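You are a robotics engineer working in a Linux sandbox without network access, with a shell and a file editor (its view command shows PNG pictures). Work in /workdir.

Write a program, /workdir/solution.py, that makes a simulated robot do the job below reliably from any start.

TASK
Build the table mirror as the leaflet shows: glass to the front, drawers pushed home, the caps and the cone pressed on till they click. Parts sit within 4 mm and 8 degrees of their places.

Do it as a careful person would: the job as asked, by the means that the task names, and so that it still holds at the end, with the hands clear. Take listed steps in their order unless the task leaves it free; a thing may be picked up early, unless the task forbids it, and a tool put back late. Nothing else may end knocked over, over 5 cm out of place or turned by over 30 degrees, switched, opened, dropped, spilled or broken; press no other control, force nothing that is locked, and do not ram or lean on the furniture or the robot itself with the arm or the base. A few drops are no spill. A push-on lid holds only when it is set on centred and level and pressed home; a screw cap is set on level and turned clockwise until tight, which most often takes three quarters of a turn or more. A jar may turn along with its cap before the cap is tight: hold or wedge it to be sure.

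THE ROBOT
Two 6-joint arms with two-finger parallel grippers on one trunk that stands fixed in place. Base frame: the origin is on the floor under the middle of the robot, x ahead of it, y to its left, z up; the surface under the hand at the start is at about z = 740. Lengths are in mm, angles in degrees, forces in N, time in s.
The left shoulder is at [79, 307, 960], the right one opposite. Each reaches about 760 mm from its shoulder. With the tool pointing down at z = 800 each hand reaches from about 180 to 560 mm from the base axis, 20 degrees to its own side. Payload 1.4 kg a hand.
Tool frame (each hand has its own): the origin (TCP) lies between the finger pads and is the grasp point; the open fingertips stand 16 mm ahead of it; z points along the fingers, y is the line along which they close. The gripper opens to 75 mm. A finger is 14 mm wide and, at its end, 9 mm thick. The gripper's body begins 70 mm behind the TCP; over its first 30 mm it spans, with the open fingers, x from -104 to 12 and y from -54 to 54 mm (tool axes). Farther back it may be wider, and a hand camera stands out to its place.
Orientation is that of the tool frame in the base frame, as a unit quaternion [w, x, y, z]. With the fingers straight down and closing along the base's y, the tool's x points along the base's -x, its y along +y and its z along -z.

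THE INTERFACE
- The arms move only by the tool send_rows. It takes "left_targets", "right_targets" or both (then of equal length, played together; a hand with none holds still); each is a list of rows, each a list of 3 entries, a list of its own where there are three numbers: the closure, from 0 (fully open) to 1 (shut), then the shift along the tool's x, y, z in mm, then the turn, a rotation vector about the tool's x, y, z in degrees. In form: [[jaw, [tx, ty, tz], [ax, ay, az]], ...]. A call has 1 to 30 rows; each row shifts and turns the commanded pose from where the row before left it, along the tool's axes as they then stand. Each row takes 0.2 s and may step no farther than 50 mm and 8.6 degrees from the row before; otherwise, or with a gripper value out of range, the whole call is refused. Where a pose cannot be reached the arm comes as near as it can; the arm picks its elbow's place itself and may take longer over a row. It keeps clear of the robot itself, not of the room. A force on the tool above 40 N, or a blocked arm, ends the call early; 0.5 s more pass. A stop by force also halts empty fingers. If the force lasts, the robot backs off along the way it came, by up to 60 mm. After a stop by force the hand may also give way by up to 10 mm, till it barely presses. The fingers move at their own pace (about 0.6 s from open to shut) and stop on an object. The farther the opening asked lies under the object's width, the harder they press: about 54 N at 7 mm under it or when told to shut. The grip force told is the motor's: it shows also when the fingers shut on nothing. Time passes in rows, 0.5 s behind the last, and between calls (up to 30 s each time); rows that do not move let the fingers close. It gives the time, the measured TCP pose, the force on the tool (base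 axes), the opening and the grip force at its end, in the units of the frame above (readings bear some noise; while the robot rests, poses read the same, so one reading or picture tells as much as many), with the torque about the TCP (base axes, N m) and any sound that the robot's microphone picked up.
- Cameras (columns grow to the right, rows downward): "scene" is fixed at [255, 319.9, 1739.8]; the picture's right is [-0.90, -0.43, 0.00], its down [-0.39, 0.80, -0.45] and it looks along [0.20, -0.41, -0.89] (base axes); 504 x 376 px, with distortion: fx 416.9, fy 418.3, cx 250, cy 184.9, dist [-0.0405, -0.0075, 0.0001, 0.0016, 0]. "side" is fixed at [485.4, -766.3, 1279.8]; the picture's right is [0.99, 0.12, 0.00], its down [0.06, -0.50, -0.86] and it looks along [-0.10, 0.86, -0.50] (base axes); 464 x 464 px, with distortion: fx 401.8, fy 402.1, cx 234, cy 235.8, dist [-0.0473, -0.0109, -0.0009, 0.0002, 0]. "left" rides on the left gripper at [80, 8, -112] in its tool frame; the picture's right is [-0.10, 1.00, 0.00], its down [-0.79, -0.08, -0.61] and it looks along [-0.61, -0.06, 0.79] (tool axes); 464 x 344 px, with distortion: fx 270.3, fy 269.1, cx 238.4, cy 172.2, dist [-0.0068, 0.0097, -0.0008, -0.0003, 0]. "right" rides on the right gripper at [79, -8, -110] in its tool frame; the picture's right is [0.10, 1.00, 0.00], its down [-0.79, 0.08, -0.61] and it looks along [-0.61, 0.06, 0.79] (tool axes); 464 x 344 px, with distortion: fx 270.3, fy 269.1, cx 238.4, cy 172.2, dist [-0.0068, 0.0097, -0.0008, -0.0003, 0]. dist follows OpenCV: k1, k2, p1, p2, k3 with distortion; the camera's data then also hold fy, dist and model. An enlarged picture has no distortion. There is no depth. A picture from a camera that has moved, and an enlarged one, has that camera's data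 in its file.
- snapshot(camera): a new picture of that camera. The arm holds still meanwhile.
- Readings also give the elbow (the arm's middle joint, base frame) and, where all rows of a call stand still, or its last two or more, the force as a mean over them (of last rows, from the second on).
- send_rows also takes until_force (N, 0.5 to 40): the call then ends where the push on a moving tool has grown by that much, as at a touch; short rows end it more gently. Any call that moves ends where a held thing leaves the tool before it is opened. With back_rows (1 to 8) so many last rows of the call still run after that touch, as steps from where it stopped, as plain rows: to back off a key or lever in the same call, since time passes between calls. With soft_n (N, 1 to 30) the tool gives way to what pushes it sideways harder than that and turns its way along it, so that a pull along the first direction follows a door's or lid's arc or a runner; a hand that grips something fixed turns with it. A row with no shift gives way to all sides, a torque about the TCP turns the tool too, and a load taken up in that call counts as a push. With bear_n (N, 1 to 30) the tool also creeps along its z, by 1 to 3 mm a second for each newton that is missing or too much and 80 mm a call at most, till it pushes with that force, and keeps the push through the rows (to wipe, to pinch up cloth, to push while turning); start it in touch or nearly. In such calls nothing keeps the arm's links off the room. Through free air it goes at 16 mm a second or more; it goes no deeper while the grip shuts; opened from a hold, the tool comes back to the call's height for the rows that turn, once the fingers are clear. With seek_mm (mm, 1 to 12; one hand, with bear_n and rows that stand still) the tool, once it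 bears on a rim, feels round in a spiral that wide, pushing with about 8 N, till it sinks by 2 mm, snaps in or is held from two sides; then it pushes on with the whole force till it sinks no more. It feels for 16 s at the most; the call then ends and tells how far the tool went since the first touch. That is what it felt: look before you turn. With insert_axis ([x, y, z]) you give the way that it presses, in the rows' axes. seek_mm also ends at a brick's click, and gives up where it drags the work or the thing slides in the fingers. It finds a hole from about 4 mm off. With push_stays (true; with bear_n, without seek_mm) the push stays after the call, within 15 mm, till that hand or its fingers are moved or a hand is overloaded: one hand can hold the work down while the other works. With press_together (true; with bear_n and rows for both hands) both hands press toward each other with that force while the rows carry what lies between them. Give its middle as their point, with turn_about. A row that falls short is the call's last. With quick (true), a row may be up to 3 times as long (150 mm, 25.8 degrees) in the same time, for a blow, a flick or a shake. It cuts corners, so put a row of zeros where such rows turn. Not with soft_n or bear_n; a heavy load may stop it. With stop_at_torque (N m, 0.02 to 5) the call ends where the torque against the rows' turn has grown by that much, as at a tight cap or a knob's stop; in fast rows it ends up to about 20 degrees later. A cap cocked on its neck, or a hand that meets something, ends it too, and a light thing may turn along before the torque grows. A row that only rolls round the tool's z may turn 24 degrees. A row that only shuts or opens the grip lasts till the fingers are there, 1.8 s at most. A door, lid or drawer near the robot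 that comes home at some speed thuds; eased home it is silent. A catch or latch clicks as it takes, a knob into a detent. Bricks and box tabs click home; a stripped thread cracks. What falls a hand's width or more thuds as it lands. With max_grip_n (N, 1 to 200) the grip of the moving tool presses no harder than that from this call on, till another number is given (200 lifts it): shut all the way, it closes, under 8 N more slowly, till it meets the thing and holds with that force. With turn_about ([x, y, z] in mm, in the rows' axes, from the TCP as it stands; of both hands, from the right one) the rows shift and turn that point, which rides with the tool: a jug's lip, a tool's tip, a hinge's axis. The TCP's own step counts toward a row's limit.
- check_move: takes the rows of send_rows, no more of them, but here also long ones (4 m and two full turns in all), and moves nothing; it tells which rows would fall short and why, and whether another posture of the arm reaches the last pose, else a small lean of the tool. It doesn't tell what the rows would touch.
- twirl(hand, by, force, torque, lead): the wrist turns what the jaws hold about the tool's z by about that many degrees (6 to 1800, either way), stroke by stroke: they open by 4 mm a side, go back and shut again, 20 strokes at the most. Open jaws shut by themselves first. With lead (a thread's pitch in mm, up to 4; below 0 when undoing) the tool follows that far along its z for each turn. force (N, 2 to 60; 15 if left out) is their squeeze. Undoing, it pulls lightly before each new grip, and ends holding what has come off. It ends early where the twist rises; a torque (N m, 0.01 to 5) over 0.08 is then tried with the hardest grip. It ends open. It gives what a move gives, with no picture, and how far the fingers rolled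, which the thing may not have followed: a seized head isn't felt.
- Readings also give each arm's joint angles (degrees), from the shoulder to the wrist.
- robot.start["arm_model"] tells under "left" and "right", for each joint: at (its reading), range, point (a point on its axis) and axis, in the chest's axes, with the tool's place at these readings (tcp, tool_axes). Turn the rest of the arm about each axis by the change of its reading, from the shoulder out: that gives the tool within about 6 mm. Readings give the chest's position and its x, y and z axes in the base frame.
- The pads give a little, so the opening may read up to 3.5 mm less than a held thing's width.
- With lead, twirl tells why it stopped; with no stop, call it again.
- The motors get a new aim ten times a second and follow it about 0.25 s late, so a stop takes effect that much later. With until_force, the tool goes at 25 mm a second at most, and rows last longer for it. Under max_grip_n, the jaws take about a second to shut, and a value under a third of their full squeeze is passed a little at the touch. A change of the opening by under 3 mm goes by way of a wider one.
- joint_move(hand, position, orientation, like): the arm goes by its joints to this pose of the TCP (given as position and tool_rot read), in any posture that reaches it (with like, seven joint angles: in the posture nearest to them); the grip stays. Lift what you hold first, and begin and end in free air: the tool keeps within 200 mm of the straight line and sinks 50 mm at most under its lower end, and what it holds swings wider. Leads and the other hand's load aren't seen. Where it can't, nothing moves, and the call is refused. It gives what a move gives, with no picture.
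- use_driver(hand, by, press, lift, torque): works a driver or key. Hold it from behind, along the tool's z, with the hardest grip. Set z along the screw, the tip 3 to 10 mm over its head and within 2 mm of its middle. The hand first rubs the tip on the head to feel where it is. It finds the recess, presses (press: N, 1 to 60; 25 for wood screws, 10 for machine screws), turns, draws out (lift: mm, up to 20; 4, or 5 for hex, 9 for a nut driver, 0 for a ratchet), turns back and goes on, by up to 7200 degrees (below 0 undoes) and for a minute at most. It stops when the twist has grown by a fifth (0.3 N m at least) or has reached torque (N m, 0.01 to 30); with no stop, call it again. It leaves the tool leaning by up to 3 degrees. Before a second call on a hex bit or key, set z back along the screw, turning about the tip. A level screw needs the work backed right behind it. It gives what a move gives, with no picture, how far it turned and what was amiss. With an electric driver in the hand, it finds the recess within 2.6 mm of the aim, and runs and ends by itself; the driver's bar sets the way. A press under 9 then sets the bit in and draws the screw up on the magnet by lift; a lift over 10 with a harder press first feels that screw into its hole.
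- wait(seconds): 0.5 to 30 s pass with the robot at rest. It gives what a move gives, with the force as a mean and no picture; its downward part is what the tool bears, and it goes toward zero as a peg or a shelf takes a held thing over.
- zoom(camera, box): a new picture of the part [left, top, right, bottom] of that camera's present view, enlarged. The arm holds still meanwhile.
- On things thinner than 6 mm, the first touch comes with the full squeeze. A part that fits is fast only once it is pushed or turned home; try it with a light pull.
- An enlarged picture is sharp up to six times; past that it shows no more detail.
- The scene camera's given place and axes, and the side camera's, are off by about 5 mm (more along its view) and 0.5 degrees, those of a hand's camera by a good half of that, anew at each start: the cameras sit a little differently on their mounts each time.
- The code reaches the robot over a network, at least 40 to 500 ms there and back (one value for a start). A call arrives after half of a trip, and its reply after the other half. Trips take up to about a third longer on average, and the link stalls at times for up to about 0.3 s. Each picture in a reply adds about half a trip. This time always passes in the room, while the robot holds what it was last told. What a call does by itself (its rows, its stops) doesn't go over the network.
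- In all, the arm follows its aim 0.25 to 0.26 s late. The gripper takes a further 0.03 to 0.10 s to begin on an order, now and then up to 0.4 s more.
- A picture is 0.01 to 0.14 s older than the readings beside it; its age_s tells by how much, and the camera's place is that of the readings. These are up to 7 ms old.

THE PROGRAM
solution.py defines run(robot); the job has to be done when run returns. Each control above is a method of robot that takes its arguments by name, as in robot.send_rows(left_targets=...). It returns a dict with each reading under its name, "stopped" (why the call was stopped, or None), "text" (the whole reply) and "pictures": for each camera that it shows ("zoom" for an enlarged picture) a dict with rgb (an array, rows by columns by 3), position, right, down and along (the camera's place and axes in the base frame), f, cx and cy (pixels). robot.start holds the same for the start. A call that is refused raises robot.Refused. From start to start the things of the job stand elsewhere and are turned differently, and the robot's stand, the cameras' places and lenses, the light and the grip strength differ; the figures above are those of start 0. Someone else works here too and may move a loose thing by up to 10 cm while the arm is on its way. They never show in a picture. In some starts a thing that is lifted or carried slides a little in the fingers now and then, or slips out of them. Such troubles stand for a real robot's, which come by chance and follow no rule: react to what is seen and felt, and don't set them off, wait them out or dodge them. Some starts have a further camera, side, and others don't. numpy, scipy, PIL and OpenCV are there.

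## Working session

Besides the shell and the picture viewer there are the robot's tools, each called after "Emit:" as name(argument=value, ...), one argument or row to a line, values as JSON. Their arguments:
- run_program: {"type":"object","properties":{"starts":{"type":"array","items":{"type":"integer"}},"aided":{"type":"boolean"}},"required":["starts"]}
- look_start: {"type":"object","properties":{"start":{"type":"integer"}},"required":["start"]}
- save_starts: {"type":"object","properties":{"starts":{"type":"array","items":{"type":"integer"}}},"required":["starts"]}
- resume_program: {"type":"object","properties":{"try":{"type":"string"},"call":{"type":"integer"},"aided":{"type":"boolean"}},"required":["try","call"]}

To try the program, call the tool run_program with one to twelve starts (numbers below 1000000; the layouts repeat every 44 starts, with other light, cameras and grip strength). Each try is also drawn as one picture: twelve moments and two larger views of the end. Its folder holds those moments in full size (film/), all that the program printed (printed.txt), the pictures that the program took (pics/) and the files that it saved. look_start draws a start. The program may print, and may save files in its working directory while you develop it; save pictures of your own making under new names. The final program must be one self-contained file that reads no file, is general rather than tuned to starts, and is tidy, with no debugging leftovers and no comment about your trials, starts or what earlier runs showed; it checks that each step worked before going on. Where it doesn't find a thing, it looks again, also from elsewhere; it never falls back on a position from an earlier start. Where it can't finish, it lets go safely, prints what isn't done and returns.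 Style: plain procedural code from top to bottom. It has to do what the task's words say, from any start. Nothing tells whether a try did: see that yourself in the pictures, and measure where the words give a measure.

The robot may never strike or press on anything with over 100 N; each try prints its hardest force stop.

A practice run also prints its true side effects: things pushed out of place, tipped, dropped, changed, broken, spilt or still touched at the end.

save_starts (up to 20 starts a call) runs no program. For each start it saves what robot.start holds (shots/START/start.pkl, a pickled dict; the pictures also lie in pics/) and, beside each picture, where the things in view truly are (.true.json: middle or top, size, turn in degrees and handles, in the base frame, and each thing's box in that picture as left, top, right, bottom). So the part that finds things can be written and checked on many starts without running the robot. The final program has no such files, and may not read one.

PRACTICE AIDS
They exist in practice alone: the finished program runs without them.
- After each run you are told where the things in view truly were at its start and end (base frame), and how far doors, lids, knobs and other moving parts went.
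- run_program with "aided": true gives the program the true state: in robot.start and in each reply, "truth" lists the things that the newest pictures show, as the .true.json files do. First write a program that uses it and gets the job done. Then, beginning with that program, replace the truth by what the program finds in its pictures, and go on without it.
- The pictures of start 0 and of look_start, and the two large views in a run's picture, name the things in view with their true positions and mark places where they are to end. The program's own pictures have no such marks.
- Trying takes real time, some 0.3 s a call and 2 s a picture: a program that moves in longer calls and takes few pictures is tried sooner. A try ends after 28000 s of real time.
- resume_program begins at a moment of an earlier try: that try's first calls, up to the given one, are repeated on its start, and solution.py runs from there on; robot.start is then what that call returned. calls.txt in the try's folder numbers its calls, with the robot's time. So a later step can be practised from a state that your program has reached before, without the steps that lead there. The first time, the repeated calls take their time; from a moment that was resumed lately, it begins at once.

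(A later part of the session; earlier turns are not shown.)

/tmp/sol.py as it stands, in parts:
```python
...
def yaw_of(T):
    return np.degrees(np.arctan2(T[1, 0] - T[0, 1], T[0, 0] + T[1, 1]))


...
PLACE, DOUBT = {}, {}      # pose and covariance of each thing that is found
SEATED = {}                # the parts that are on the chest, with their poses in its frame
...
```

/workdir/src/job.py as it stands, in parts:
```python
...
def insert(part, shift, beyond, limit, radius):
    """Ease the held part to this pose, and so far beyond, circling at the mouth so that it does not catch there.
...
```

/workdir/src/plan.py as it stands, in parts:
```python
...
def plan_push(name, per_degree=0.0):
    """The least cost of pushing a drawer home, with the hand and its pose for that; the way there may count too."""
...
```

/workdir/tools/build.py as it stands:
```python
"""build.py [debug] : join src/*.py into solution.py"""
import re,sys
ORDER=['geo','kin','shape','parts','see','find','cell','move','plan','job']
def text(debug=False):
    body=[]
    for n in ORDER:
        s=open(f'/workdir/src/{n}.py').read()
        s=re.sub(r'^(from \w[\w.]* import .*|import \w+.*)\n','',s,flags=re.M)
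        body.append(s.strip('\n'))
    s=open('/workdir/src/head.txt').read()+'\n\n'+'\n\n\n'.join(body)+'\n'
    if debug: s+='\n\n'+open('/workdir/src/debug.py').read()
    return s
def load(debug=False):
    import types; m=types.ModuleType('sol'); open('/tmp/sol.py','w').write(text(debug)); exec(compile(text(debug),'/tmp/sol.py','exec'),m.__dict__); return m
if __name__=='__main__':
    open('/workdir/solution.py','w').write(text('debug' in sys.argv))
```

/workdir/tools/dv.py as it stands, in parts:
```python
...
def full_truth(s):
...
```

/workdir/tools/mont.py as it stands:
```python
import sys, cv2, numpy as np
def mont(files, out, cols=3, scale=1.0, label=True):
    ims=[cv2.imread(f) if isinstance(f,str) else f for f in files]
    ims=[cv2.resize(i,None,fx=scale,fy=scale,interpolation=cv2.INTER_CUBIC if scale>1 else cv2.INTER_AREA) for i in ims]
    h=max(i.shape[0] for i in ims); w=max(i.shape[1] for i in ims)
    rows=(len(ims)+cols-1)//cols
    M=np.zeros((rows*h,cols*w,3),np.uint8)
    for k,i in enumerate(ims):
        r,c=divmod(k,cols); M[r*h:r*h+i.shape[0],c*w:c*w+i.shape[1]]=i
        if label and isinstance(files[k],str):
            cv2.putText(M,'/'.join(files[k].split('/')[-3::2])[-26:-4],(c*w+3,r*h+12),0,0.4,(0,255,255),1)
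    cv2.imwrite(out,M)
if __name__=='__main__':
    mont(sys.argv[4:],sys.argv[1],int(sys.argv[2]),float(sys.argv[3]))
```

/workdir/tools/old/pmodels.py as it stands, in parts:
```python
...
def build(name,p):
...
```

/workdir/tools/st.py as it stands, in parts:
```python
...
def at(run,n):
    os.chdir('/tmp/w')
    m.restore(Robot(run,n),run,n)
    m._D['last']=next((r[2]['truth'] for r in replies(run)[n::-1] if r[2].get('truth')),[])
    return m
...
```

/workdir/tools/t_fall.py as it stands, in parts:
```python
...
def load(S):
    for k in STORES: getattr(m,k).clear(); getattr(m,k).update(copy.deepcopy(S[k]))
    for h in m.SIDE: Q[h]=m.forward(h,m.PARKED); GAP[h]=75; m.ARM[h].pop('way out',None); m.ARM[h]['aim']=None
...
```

```bash
cd /workdir && cat src/move.py && cat tools/st.py && cat tools/t_plan.py
```

```text
from cell import *


# ---------------------------------------------------------------- keeping clear

def block(xs, ys, zs):
    return make_shape([(box(xs, ys, zs), '')], step=200, skin_step=500)


# the table, the board, and the space beside the board in which other things may stand (in the board's frame)
GROUND = [block((-900, 900), (-200, 900), (-90, -8)), block((-300, 300), (-150, 150), (-20, 0))]
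LEFT_OF = [block((-400, 0), (-140, 330), (-8, 85)), block((-400, -50), (-140, 330), (-8, 142))]
RIGHT_OF = block((0, 400), (-200, 330), (-8, 45))
BEHIND = make_shape([(np.vstack([box((-260, 280), (0, 300), (-8,)), box((-260, 280), (70, 300), (260,))]), '')],
                    step=200, skin_step=500)


BARE = (-325, 195)     # how far to the left of the board's middle, and behind it, the table is sure to be bare
BY_TRUNK = 200.0       # nearer to the robot than this, the hand must lean and lift away from the trunk


def note_elbow_room():
    """The table is likely to be bare as far out as a part lies on it, and a little farther."""
    pts = np.vstack([apply(inv(PLACE['board']) @ PLACE[name], shape_of(name)['corners']) for name in PLACE if name != 'board'])
    left, back = JOB.get('elbow room', BARE)
    JOB['elbow room'] = min(left, pts[:, 0].min() - 34), max(back, pts[:, 1].max() + 25)


def hand_at(hand, T, gap):
    return gripper_at(T, gap, 'hulls') + [(SHAPES['bracket'], T), (SHAPES['camera'], T @ ARM[hand]['mount'])]


def wall_room(probes, left, back, far):
    walls = [(LEFT_OF[0], (left, 0, 0)), (LEFT_OF[1], (left, 0, 0)), (RIGHT_OF, (335, 0, 0)), (BEHIND, (0, back, 0))]
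    return min(distance_to(shape, PLACE['board'] @ pose(at), probes, far) for shape, at in walls) + 4


def room_round(pieces, but=(), far=25.0):
    """Least distance, up to far, of the (shape, pose) pieces from the things and from what is beside the board."""
    probes = np.vstack([apply(T, shape['probes']) for shape, T in pieces])
    room = wall_room(probes, *BARE, far)
    if room < 6:
        room = min(6 + room / 12, wall_room(probes, *JOB['elbow room'], far))
    return min([room] + [distance_between(piece, thing(name), far) for piece in pieces for name in PLACE
                         if name != 'board' and name not in but])


def over_ground(pieces):
    probes = np.vstack([apply(T, shape['probes']) for shape, T in pieces])
    return min(distance_to(shape, PLACE['board'], probes) for shape in GROUND)


def arm_room(hand, T, but=()):
    """Least distance of the wrist and the forearm from the things."""
    frames = links(hand, inverse(hand, T))
    elbow, wrist, last = (frames[i][:3, 3] for i in (2, 3, 4))
    pts = np.array([last, wrist, 0.7 * wrist + 0.3 * elbow])
    return min(distance_to(*thing(name), pts, 80) for name in PLACE if name not in but) - 42


def trunk_room(hand, T):
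    """Least distance of the hand from the robot's trunk, as the hand truly lies and as the robot reads it."""
    return min(distance_to(*TRUNK, apply(at, shape['probes'])) - spare - {0: 6, 1: 6, 2: 13}.get(k, 0)
               for tool, spare in ((T, 3), (forward(hand, joints_for(hand, T)), 0))
               for k, (shape, at) in enumerate(hand_at(hand, tool, 75) + load_of(hand, tool)))


def arms_apart(hand, T):
    """Least distance of the arm with its tool at T from the other arm, beyond what the robot by itself keeps between them."""
    chains, ends = [], [(-80, 0, -85), (40, 0, -115), (0, 0, -30)]
    for side, tool in ((hand, T), (OTHER[hand], tool_pose(OTHER[hand]))):
        elbow, wrist, last = (frame[:3, 3] for frame in links(side, inverse(side, tool))[2:5])
        chains.append(np.vstack([elbow, (elbow + wrist) / 2, wrist, last, apply(tool, ends)]))
    room = np.linalg.norm(chains[0][:, None] - chains[1], axis=2).min() - 175
    return max(room, 6 + room / 25)


def clearance(hand, T):
    pieces = hand_at(hand, T, ARM[hand]['gap']) + load_of(hand, T)
    return min(room_round(pieces), over_ground(pieces), arm_room(hand, T), trunk_room(hand, T), arms_apart(hand, T))


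# ---------------------------------------------------------------- moving

def aim_of(hand):
    """The joint readings that the arm would have if it touched nothing."""
    return read_joints(hand) if ARM[hand].get('aim') is None else ARM[hand]['aim']


def jaw_of(hand):
    return 1 - ARM[hand]['gap'] / 75 if HELD.get('hand') != hand else 1.0


def still_held():
    return read_gap(HELD['hand']) > max(HELD['way']['width'] - 5.5, 1.0)


def rows_through(hand, joints):
    rows, last = [], forward(hand, aim_of(hand))
    for q in joints:
        T = forward(hand, q)
        rows.append([float(jaw_of(hand)), (inv(last) @ T)[:3, 3].tolist(), rotvec(inv(last) @ T).tolist()])
        last = T
    return rows


def play(hand, rows, **options):
    """Send the rows; tells whether they were stopped at a touch that was asked for."""
    ARM[hand]['aim'] = None
    for first in range(0, len(rows), 30):
        reply = command('send_rows', **{hand + '_targets': rows[first:first + 30]}, **options)
        stopped = reply['stopped']
        if 'would meet' in reply['text']:
            raise Trouble(f'the {hand} hand came too near the trunk or the other arm')
        if HELD.get('hand') == hand and not still_held():
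            JOB['drops'][HELD['name']] = middle_of(shape_of(HELD['name']), held_pose())
            raise Trouble(f"the {HELD['name']} has left the fingers")
        if stopped and 'until_force' not in options:
            raise Trouble(f'the {hand} arm was stopped: {stopped}')
        if stopped:
            return True
    return False


def line(A, B, step):
    distance, angle = gap_between(A, B)
    n = int(max(distance / step, angle / min(5, step / 4))) + 1
    return np.array([blend(A, B, (i + 1) / n) for i in range(n)])


def slide(hand, *stops, step=12.0, **options):
    """Go straight from each true pose to the next."""
    stops = [pose_at(hand, aim_of(hand)), *stops]
    poses = np.vstack([line(A, B, step) for A, B in zip(stops, stops[1:])])
    return play(hand, rows_through(hand, joints_for(hand, poses)), **options)


def push(hand, *stops, step=3.0):
    """Aim at the poses though something may be in the way; gives how far the soft arm stays behind the last."""
    slide(hand, *stops, step=step)
    ARM[hand]['aim'] = joints_for(hand, stops[-1])
    return stops[-1][:3, 3] - tool_pose(hand)[:3, 3]


def move_to(hand, T, step=12.0, within=1.3):
    """Go straight to T and take up what the soft joints leave over; tells whether nothing held the hand off."""
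    for tries in range(3):
        distance, angle = gap_between(tool_pose(hand), T)
        if tries and distance > 5:
            return False
        if distance < within and angle < within / 1.5:
            break
        slide(hand, T, step=step)
    return True


def set_gap(hand, gap):
    ARM[hand]['gap'], aim = float(np.clip(gap, 0, 75)), ARM[hand].get('aim')
    play(hand, [[jaw_of(hand), [0, 0, 0], [0, 0, 0]]])
    ARM[hand]['aim'] = aim


def toward_shoulder(hand, T):
    return unit((BASE_X - T[0, 3], SIDE[hand] * BASE_Y - T[1, 3], 0))


def raised(hand, T, height):
    """T lifted by the height, off the trunk; where the joints ask for it, drawn toward the shoulder or lifted less."""
    inward, T = toward_shoulder(hand, T), shifted(T, (np.clip(BY_TRUNK + 30 - T[0, 3], 0, height / 2), 0, 0))
    options = sorted(box(np.linspace(0, height, 8), range(0, 200, 10), (0,)), key=lambda o: 3 * o[0] + o[1])
    poses = np.array([shifted(T, (height - less) * UP + d * inward) for less, d, _ in options])
    return poses[np.minimum(margin_of(joints_for(hand, poses)), 3).argmax()]


def leg(hand, qa, qb, step=24.0):
    """Joint angles from one posture to another: along a straight line where the joints allow it."""
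    joints = np.vstack([qa, joints_for(hand, line(pose_at(hand, qa), pose_at(hand, qb), step))])
    if np.abs(np.diff(joints, axis=0)).max() < 12 and margin_of(joints).min() > min(margin_of(joints[[0, -1]]).min(), 4) - 1:
        return joints[1:]
    turn = np.abs(qb - qa)
    return np.linspace(qa, qb, int(max(turn[:3].sum() * 8 / step, turn.sum() / 7)) + 2)[1:]


def bends(hand, start, goal):
    """Postures by way of which to go from one pose to another: none, then ever higher ones, then with the arm folded."""
    yield []
    for height in max(start[2, 3], goal[2, 3]) + np.array([0, 25, 50, 85, 125, 170]):
        up, down = ([raised(hand, T, lift) for lift in sorted({min(height - T[2, 3], 75), height - T[2, 3]})] for T in (start, goal))
        yield [joints_for(hand, T) for T in up + down[::-1]]
    yield [np.r_[joints_for(hand, T)[0], PARKED[1:5], joints_for(hand, T)[5]] for T in (start, goal)]


def route(hand, goal):
    """The lowest way to the goal that keeps clear, as joint angles, with its least clearance."""
    start, best = tool_pose(hand), (-999.0, None)
    enough = min(16, clearance(hand, start) - 2, clearance(hand, goal) - 2)
    for between in bends(hand, start, goal):
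        postures = [read_joints(hand), *between, joints_for(hand, goal)]
        joints = np.vstack([leg(hand, a, b) for a, b in zip(postures, postures[1:])])
        room = 99.0
        for q in joints:
            room = min(room, clearance(hand, pose_at(hand, q)))
            if room < best[0]:
                break
        best = max(best, (room, joints), key=lambda b: b[0])
        if best[0] >= enough:
            break
    return best[1], best[0] - min(enough, 5)


def travel(hand, goal):
    joints, room = route(hand, goal)
    if room < 0:
        raise Trouble(f'the {hand} hand has no free way')
    ARM[hand]['way out'] = None
    play(hand, rows_through(hand, joints))
    if HELD.get('hand') != hand and abs(read_gap(hand) - ARM[hand]['gap']) > 4:
        set_gap(hand, ARM[hand]['gap'])


def park(hand):
    if np.abs(read_joints(hand) - PARKED).max() < 4:
        return
    if 'board' in PLACE:
        travel(hand, pose_at(hand, PARKED))
    else:
        play(hand, rows_through(hand, np.linspace(read_joints(hand), PARKED, 24)[1:]))


def park_both():
    """Park the hands, first the one that has the freer way."""
    for hand in sorted(SIDE, key=lambda hand: -route(hand, pose_at(hand, PARKED))[1]) if 'board' in PLACE else SIDE:
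        park(hand)


def viewpoint(hand, spot, distances, headings, pitches=(0, 12, 24)):
    """A free pose from which the hand's camera sees the spot a little above the fingers, or None."""
    for heading, distance, pitch in box(headings, distances, pitches):
        T = tool_down((0, 0, 0), heading, pitch)
        T = shifted(T, spot - apply(T @ ARM[hand]['mount'], distance * unit((0, -0.2, 1))))
        if margin_of(joints_for(hand, T)) > 8 and clearance(hand, T) > 20:
            return T
    return None


def stand_off(hand, T):
    """A free pose above T, and near it."""
    ahead = unit(T[:3, :3] @ (-1, 0, 1) * (1, 1, 0))
    for up, on in sorted(box((45, 80, 120), (0, -40, 40), (0,))[:, :2], key=np.linalg.norm):
        at = raised(hand, shifted(T, on * ahead), up)
        if margin_of(joints_for(hand, at)) > 2 and clearance(hand, at) > 12:
            return at
    return T


def watch(T):
    """Bring the free hand, if it has a way, to where it best sees the load of the tool at T from another side."""
    holder, hand = HELD['hand'], OTHER[HELD['hand']]
    load = load_of(holder, T)
    middle, others = middle_of(*load[0]), [part + (1.2,) for part in gripper_at(T, read_gap(holder))] + screens()

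    def worth(at):
        rays = (unit(middle - apply(tool, ARM[side]['mount'][:3, 3])) for side, tool in ((holder, T), (hand, at)))
        return outline(sight_of(hand, at), load, others)[2].sum() * np.linalg.norm(np.cross(*rays))

    ARM[hand]['gap'], spot = 75, (middle + middle_of(*thing('chest'))) / 2
    headings = (50, 35, 65, 20, 80)[:max(5 - JOB['troubles'], 0)]
    poses = [viewpoint(hand, spot, (420, 480, 360), [-SIDE[hand] * heading], (32, 22, 42)) for heading in headings]
    for at in sorted((at for at in poses if at is not None), key=worth, reverse=True):
        if route(hand, at)[1] >= 0:
            return travel(hand, at)
"""at(run, n): module with the state of a run after call n, whose robot replays the recorded replies"""
import sys,os,pickle; sys.path.insert(0,'/workdir/tools')
os.environ['REPLAY']='1'
import build, numpy as np, cv2
from mont import mont
_R={}
def replies(run):
    if run not in _R:
        out=[]
        with open(f'/workdir/runs/{run}/replies.pkl','rb') as f:
            out.append((None,None,pickle.load(f)))
            try:
                while True: out.append(pickle.load(f))
            except EOFError: pass
        _R[run]=out
    return _R[run]
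class Robot:
    class Refused(Exception): pass
    def __init__(s,run,n):
        s.R=replies(run); s.n=n
        s.start=next(r[2] for r in s.R[n::-1] if 'left_position' in r[2])
    def __getattr__(s,control):
        def f(**kw):
            s.n+=1; c,k,r=s.R[s.n]
            assert c==control,(s.n,c,control)
            return dict(r,pictures={c:dict(p,rgb=cv2.imdecode(p['rgb'],1)) for c,p in r.get('pictures',{}).items()})
        return f
os.makedirs('/tmp/w',exist_ok=True)
m=build.load(True)
m._say=lambda *a:print(*a)
def at(run,n):
    os.chdir('/tmp/w')
    m.restore(Robot(run,n),run,n)
    m._D['last']=next((r[2]['truth'] for r in replies(run)[n::-1] if r[2].get('truth')),[])
    return m
def draw(view,things,others=(),scale=2,col=(0,255,255),sp=6,r=10):
    im=cv2.resize(view['rgb'][...,::-1],None,fx=scale,fy=scale,interpolation=cv2.INTER_CUBIC).copy()
    if things:
        for p in m.project(view,m.outline(view,things,others,spacing=sp)[0])[0]:
            q=(p+0.5)*scale-0.5
            cv2.circle(im,(int(q[0]*16),int(q[1]*16)),r,col,-1,cv2.LINE_AA,4)
    return im
def show(hand,scale=2,sp=7,r=14,out='/workdir/v/a.png',which=None,extra=()):
    T=m.tool_pose(hand)
    th=[m.thing(n) for n in m.PLACE]+m.load_of(hand,T)+list(extra); ot=[p+(1.0,) for p in m.gripper_at(T,m.read_gap(hand))]
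    vs=m.JOB['views'] if which is None else [m.JOB['views'][which]]
    ims=[draw(v,th,ot,scale,sp=sp,r=r) for v in vs]
    h=min(len(i) for i in ims)
    cv2.imwrite(out,np.hstack([i[:h] for i in ims]))
"""dry run of the job on true layouts, with a perfect arm and perfect looks"""
import sys; sys.path.insert(0,'/workdir/tools')
import build, time, numpy as np
from dv import full_truth
m=build.load()
Q={}; GAP={}; OUT=[]; N=[0]
import pickle; ARMS=pickle.load(open('/workdir/v/arms.pkl','rb'))
def begin(s):
    for st in (m.JOB,m.ARM,m.HELD,m.SEATED,m.PLACE,m.DOUBT,m.DONE,m.UNSURE): st.clear()
    m.PLACE.update(full_truth(s%44)); m.note_elbow_room(); m.JOB.update(heard='',troubles=0,casts={},drops={},tight=[])
    for n in m.PLACE: m.DOUBT[n]=m.spread(1,1,1,1,1,1)
    for h,y in (('left',8),('right',-8)):
        M=m.pose((80,y,-112),(0,-37.6,0))@m.pose(turn=(0,0,90))
        m.ARM[h]={'x':np.zeros(24),'mount':M,'gap':75,'tuned':True,'lens':{'K':np.array([[270,0,238],[0,270,172],[0,0,1.]]),'size':np.array([464,344])}}
        if s>=44: m.ARM[h].update({k:ARMS[s//44%len(ARMS)][h][k] for k in ('x','mount')})
        Q[h]=m.forward(h,m.PARKED); GAP[h]=75
m.begin=begin
m.read_pose=lambda h:Q[h]
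m.read_gap=lambda h:GAP[h]
W=[0]
def command(control,**kw):
    N[0]+=1
    for h in m.SIDE:
        for jaw,t,r in kw.get(h+'_targets',[]):
            assert np.linalg.norm(t)<=50 and np.linalg.norm(r)<=8.6,(t,r)
            Q[h]=Q[h]@m.pose(t,r); GAP[h]=W[0] if jaw==1 else 75*(1-jaw)
            if m.margin_of(m.inverse(h,Q[h]))<-1: OUT.append('LIM')
    m.JOB['heard']+=' snap'
    return {'stopped':None,'text':''}
m.command=command
def look(*a,**k): N[0]+=2; return 'found'
m.look=look; m.check_fork=lambda *a:None; m.look_across=lambda *a:None
m.measure=lambda name,seat,play:(seat,0.8,True)
m.survey=lambda:[m.park(h) for h in m.SIDE]
_take=m.take
def take(name,plan,*a):
    W[0]=plan['way']['width']
    OUT.append(f"{name[:4]}:{plan['hand'][0].upper()}p{plan['way']['pitch']}"+(f"l{m.tilt_of(plan['turn']):.0f}" if name=='mirror' else '')+f"c{plan['cost']:.0f}")
    _take(name,plan,*a)
m.take=take
_pd=m.put_down
def put_down(goal):
    OUT.append('>'+(f'@({goal[0,3]:.0f},{goal[1,3]:.0f},{m.yaw_of(goal):.0f})' if m.HELD['name'] in ('chest','dish') else ''))
    _pd(goal)
m.put_down=put_down
_pp=m.plan_push
def plan_push(name,*a):
    r=_pp(name,*a)
    if a: OUT.append(f'/{str(r[1])[0]}{r[0]:.0f}')
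    return r
m.plan_push=plan_push
_w=m.watch
def watch(T):
    _w(T)
    h=m.OTHER[m.HELD['hand']]
    if np.abs(m.read_joints(h)-m.PARKED).max()<4: OUT.append('NOWATCH')
m.watch=watch
m.examine=lambda n:m.UNSURE.discard(n)
m.print=lambda *a:OUT.append('['+' '.join(map(str,a))+']')
if __name__=='__main__':
  for s in map(int,sys.argv[1:]):
    OUT.clear(); t=time.time(); N[0]=0
    m.run(s)
    print(s,' '.join(OUT),f'{time.time()-t:.0f}s n{N[0]}',flush=True)
```

```bash
cd /workdir && grep -v "^\[[0-9]*\]   [lr] " runs/051_start41/debug.txt | grep -E "TAKE|TROUBLE|PUT_DOWN|SET_CHEST|PUSH_HOME|Trouble" | cut -c1-220 | head -80; cat runs/051_start41/printed.txt | head -40
```

```text
[32] SET_CHEST t=59
[32] TAKE chest right pitch 12 w 22.4 cost 0.6 t=59
[40] PUT_DOWN t=70
[43] TROUBLE the chest cannot be put there as it lies in the fingers
[53] PUT_DOWN t=104
[67] SET_CHEST t=134
[67] TAKE chest left pitch 12 w 22.4 cost 1.5 t=135
[70] TROUBLE the chest is not seen where it was
[78] SET_CHEST t=154
[78] TAKE chest left pitch 12 w 22.4 cost 0.8 t=155
[86] PUT_DOWN t=167
[97] TAKE dish left pitch -24 w 44.18902160278375 cost 10.1 t=190
[105] PUT_DOWN t=204
[120] TAKE dish left pitch 22 w 44.2 cost 2.9 t=240
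[128] PUT_DOWN t=251
[140] TAKE chest left pitch 12 w 22.4 cost 25.3 t=271
[148] PUT_DOWN t=284
[159] TAKE purple drawer left pitch 0 w 58 cost 17.8 t=319
[182] TROUBLE the place for the purple drawer is not where it was
[192] SET_CHEST t=379
[192] PUT_DOWN t=382
[203] TAKE chest right pitch 12 w 22.4 cost 7.0 t=404
[213] PUT_DOWN t=422
[224] TAKE green drawer left pitch -12 w 58 cost 2.1 t=452
[233] PUT_DOWN t=470
[244] TROUBLE the green drawer cannot be brought to its place
[254] SET_CHEST t=504
[254] TAKE chest left pitch 12 w 22.4 cost 30.1 t=510
[262] PUT_DOWN t=524
[273] TAKE purple drawer right pitch 0 w 58 cost 12.4 t=556
[284] PUT_DOWN t=575
[295] TAKE purple drawer right pitch 6 w 58 cost 10.5 t=594
[332] PUSH_HOME purple drawer t=650
[332] TROUBLE the purple drawer cannot be reached to push it home
[342] SET_CHEST t=660
[342] TAKE dish left pitch 22 w 44.2 cost 3.5 t=665
[352] PUT_DOWN t=678
[363] TAKE chest left pitch 12 w 22.4 cost 9.3 t=696
[371] PUT_DOWN t=708
[382] PUSH_HOME purple drawer t=731
[382] TROUBLE the purple drawer cannot be reached to push it home
[392] SET_CHEST t=743
[392] TAKE dish right pitch 12 w 44.2 cost 0.9 t=746
[400] PUT_DOWN t=758
[411] TAKE chest left pitch 0 w 22.4 cost 9.9 t=777
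[420] PUT_DOWN t=791
[431] PUSH_HOME purple drawer t=812
[431] TROUBLE the purple drawer cannot be reached to push it home
[441] SET_CHEST t=825
[441] TAKE green drawer right pitch 30 w 3 cost 15.0 t=826
[450] PUT_DOWN t=838
[461] PUSH_HOME purple drawer t=857
[461] TROUBLE the purple drawer cannot be reached to push it home
[473] SET_CHEST t=876
[473] TAKE dish right pitch 22 w 44.2 cost 2.2 t=881
[481] PUT_DOWN t=895
[495] TAKE chest right pitch 12 w 22.4 cost 19.9 t=916
[503] PUT_DOWN t=927
[514] PUSH_HOME purple drawer t=948
[514] TROUBLE the purple drawer cannot be reached to push it home
[525] SET_CHEST t=962
[525] TAKE chest right pitch 12 w 22.4 cost 19.5 t=967
[534] PUT_DOWN t=984
[545] PUSH_HOME purple drawer t=1007
[545] TROUBLE the purple drawer cannot be reached to push it home
[556] SET_CHEST t=1022
[556] TAKE chest left pitch 0 w 22.4 cost 21.8 t=1027
[564] PUT_DOWN t=1042
[575] PUSH_HOME purple drawer t=1060
[575] TROUBLE the purple drawer cannot be reached to push it home
[585] SET_CHEST t=1071
[585] TAKE green drawer right pitch 30 w 3 cost 5.6 t=1071
[594] PUT_DOWN t=1083
[606] PUSH_HOME purple drawer t=1103
[606] TROUBLE the purple drawer cannot be reached to push it home
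Trouble: the chest cannot be put there as it lies in the fingers
Trouble: the chest is not seen where it was
Trouble: the place for the purple drawer is not where it was
Trouble: the green drawer cannot be brought to its place
Trouble: the purple drawer cannot be reached to push it home
Trouble: the purple drawer cannot be reached to push it home
Trouble: the purple drawer cannot be reached to push it home
Trouble: the purple drawer cannot be reached to push it home
Trouble: the purple drawer cannot be reached to push it home
Trouble: the purple drawer cannot be reached to push it home
Trouble: the purple drawer cannot be reached to push it home
Trouble: the purple drawer cannot be reached to push it home
Not done: mirror, post 1, post 2, green drawer, pink drawer, purple drawer, dish, cone, cap 1, cap 2
```

```bash
cd /workdir && cat > /tmp/p1.py <<'E'
import sys; sys.path.insert(0,'/workdir/tools')
from st import *
np.set_printoptions(precision=1,suppress=True,linewidth=160)
for n in (332,382,431,461,514,545,575,606):
    m=at('051_start41',n)
    print(n,{k[:6]:(np.round(m.PLACE[k][:3,3]).astype(int).tolist(),int(m.yaw_of(m.PLACE[k]))) for k in ['chest','dish',*m.DRAWERS] if k in m.PLACE}, 'seated',{k:np.round(v[:3,3],1).tolist() for k,v in m.SEATED.items()})
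    print('  all',m.plan_push('purple drawer')[:2])
    P=dict(m.PLACE)
    for rem in (['dish'],['green drawer'],['pink drawer'],['green drawer','pink drawer'],['green drawer','pink drawer','dish']):
        for k in rem: m.PLACE.pop(k,None)
        print('  without',rem,m.plan_push('purple drawer')[:2])
        m.PLACE.update(P)
E
OMP_NUM_THREADS=1 timeout 300 python3 /tmp/p1.py 2>&1 | tail -70
```

```text
332 {'chest': ([386, -33, 748], -120), 'dish': ([459, 132, 747], 74), 'green ': ([246, 190, 748], -89), 'pink d': ([390, 245, 748], -117), 'purple': ([272, -39, 755], -121)} seated {'purple drawer': [62.8, -94.7, 7.1]}
  all (inf, None)
  without ['dish'] (inf, None)
  without ['green drawer'] (inf, None)
  without ['pink drawer'] (inf, None)
  without ['green drawer', 'pink drawer'] (inf, None)
  without ['green drawer', 'pink drawer', 'dish'] (inf, None)
382 {'chest': ([362, 42, 748], -140), 'dish': ([281, -138, 748], -135), 'green ': ([246, 190, 748], -90), 'pink d': ([390, 245, 748], -116), 'purple': ([253, 74, 755], -140)} seated {'purple drawer': [62.8, -94.7, 7.1]}
  all (np.float64(9.609529729726225), 'left')
  without ['dish'] (np.float64(9.609529729726225), 'left')
  without ['green drawer'] (np.float64(9.609529729726225), 'left')
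  without ['pink drawer'] (np.float64(9.609529729726225), 'left')
  without ['green drawer', 'pink drawer'] (np.float64(9.609529729726225), 'left')
  without ['green drawer', 'pink drawer', 'dish'] (np.float64(9.609529729726225), 'left')
431 {'chest': ([337, -5, 748], -149), 'dish': ([397, -108, 748], -60), 'green ': ([246, 190, 748], -90), 'pink d': ([390, 245, 748], -116), 'purple': ([235, 45, 755], -150)} seated {'purple drawer': [62.8, -94.7, 7.1]}
  all (inf, None)
  without ['dish'] (inf, None)
  without ['green drawer'] (inf, None)
  without ['pink drawer'] (inf, None)
  without ['green drawer', 'pink drawer'] (inf, None)
  without ['green drawer', 'pink drawer', 'dish'] (inf, None)
461 {'chest': ([336, -4, 748], -150), 'dish': ([398, -109, 748], -60), 'green ': ([217, 161, 748], -60), 'pink d': ([390, 245, 748], -117), 'purple': ([235, 46, 755], -150)} seated {'purple drawer': [62.8, -94.7, 7.1]}
  all (inf, None)
  without ['dish'] (inf, None)
  without ['green drawer'] (inf, None)
  without ['pink drawer'] (inf, None)
  without ['green drawer', 'pink drawer'] (inf, None)
  without ['green drawer', 'pink drawer', 'dish'] (inf, None)
514 {'chest': ([337, -89, 748], -149), 'dish': ([458, 103, 748], 44), 'green ': ([214, 164, 748], -60), 'pink d': ([390, 245, 748], -116), 'purple': ([235, -39, 755], -150)} seated {'purple drawer': [62.8, -94.7, 7.1]}
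  all (inf, None)
  without ['dish'] (inf, None)
  without ['green drawer'] (inf, None)
  without ['pink drawer'] (inf, None)
  without ['green drawer', 'pink drawer'] (inf, None)
  without ['green drawer', 'pink drawer', 'dish'] (inf, None)
545 {'chest': ([336, -8, 748], -149), 'dish': ([459, 103, 748], 44), 'green ': ([214, 164, 747], -61), 'pink d': ([390, 245, 748], -117), 'purple': ([235, 42, 755], -150)} seated {'purple drawer': [62.8, -94.7, 7.1]}
  all (inf, None)
  without ['dish'] (inf, None)
  without ['green drawer'] (inf, None)
  without ['pink drawer'] (inf, None)
  without ['green drawer', 'pink drawer'] (inf, None)
  without ['green drawer', 'pink drawer', 'dish'] (inf, None)
575 {'chest': ([315, 42, 748], -149), 'dish': ([459, 103, 748], 44), 'green ': ([214, 164, 747], -61), 'pink d': ([390, 245, 748], -117), 'purple': ([213, 92, 755], -150)} seated {'purple drawer': [62.8, -94.7, 7.1]}
  all (inf, None)
  without ['dish'] (inf, None)
  without ['green drawer'] (inf, None)
  without ['pink drawer'] (inf, None)
  without ['green drawer', 'pink drawer'] (inf, None)
  without ['green drawer', 'pink drawer', 'dish'] (inf, None)
606 {'chest': ([315, 42, 748], -149), 'dish': ([459, 103, 748], 44), 'green ': ([340, -79, 749], -59), 'pink d': ([390, 245, 748], -117), 'purple': ([213, 92, 755], -150)} seated {'purple drawer': [62.8, -94.7, 7.1]}
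  all (inf, None)
  without ['dish'] (inf, None)
  without ['green drawer'] (inf, None)
  without ['pink drawer'] (inf, None)
  without ['green drawer', 'pink drawer'] (inf, None)
  without ['green drawer', 'pink drawer', 'dish'] (inf, None)
```

```bash
cd /workdir && ls runs/051_start41 runs/051_start41/film | head -40; python3 - <<'E'
import sys; sys.path.insert(0,'/workdir/tools')
import numpy as np, build
from dv import full_truth
m=build.load()
t=full_truth(41)
for k,v in t.items(): print(k,np.round(v[:3,3]),round(m.yaw_of(v)))
E
```

```text
runs/051_start41:
calls.txt
dbg
debug.txt
film
film.png
pics
printed.txt
replies.pkl
solution.py
states.pkl

runs/051_start41/film:
00_0s.png
01_51s.png
02_108s.png
03_165s.png
04_264s.png
05_417s.png
06_563s.png
07_710s.png
08_852s.png
09_987s.png
10_1146s.png
11_1219s.png
chest [415. -30. 748.] 34
green drawer [226. 215. 748.] -90
pink drawer [390. 252. 748.] -117
purple drawer [226. 125. 748.] -90
post 1 [ 345. -205.  752.] -90
post 2 [ 345. -285.  752.] -90
mirror [ 435. -245.  812.] -90
dish [182. -16. 746.] 0
cap 1 [ 245. -180.  748.] -90
cap 2 [ 257. -228.  748.] -68
cone [ 245. -300.  748.] -90
stand [ 390. -245.  748.] -90
board [335. -40. 748.] -90
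```

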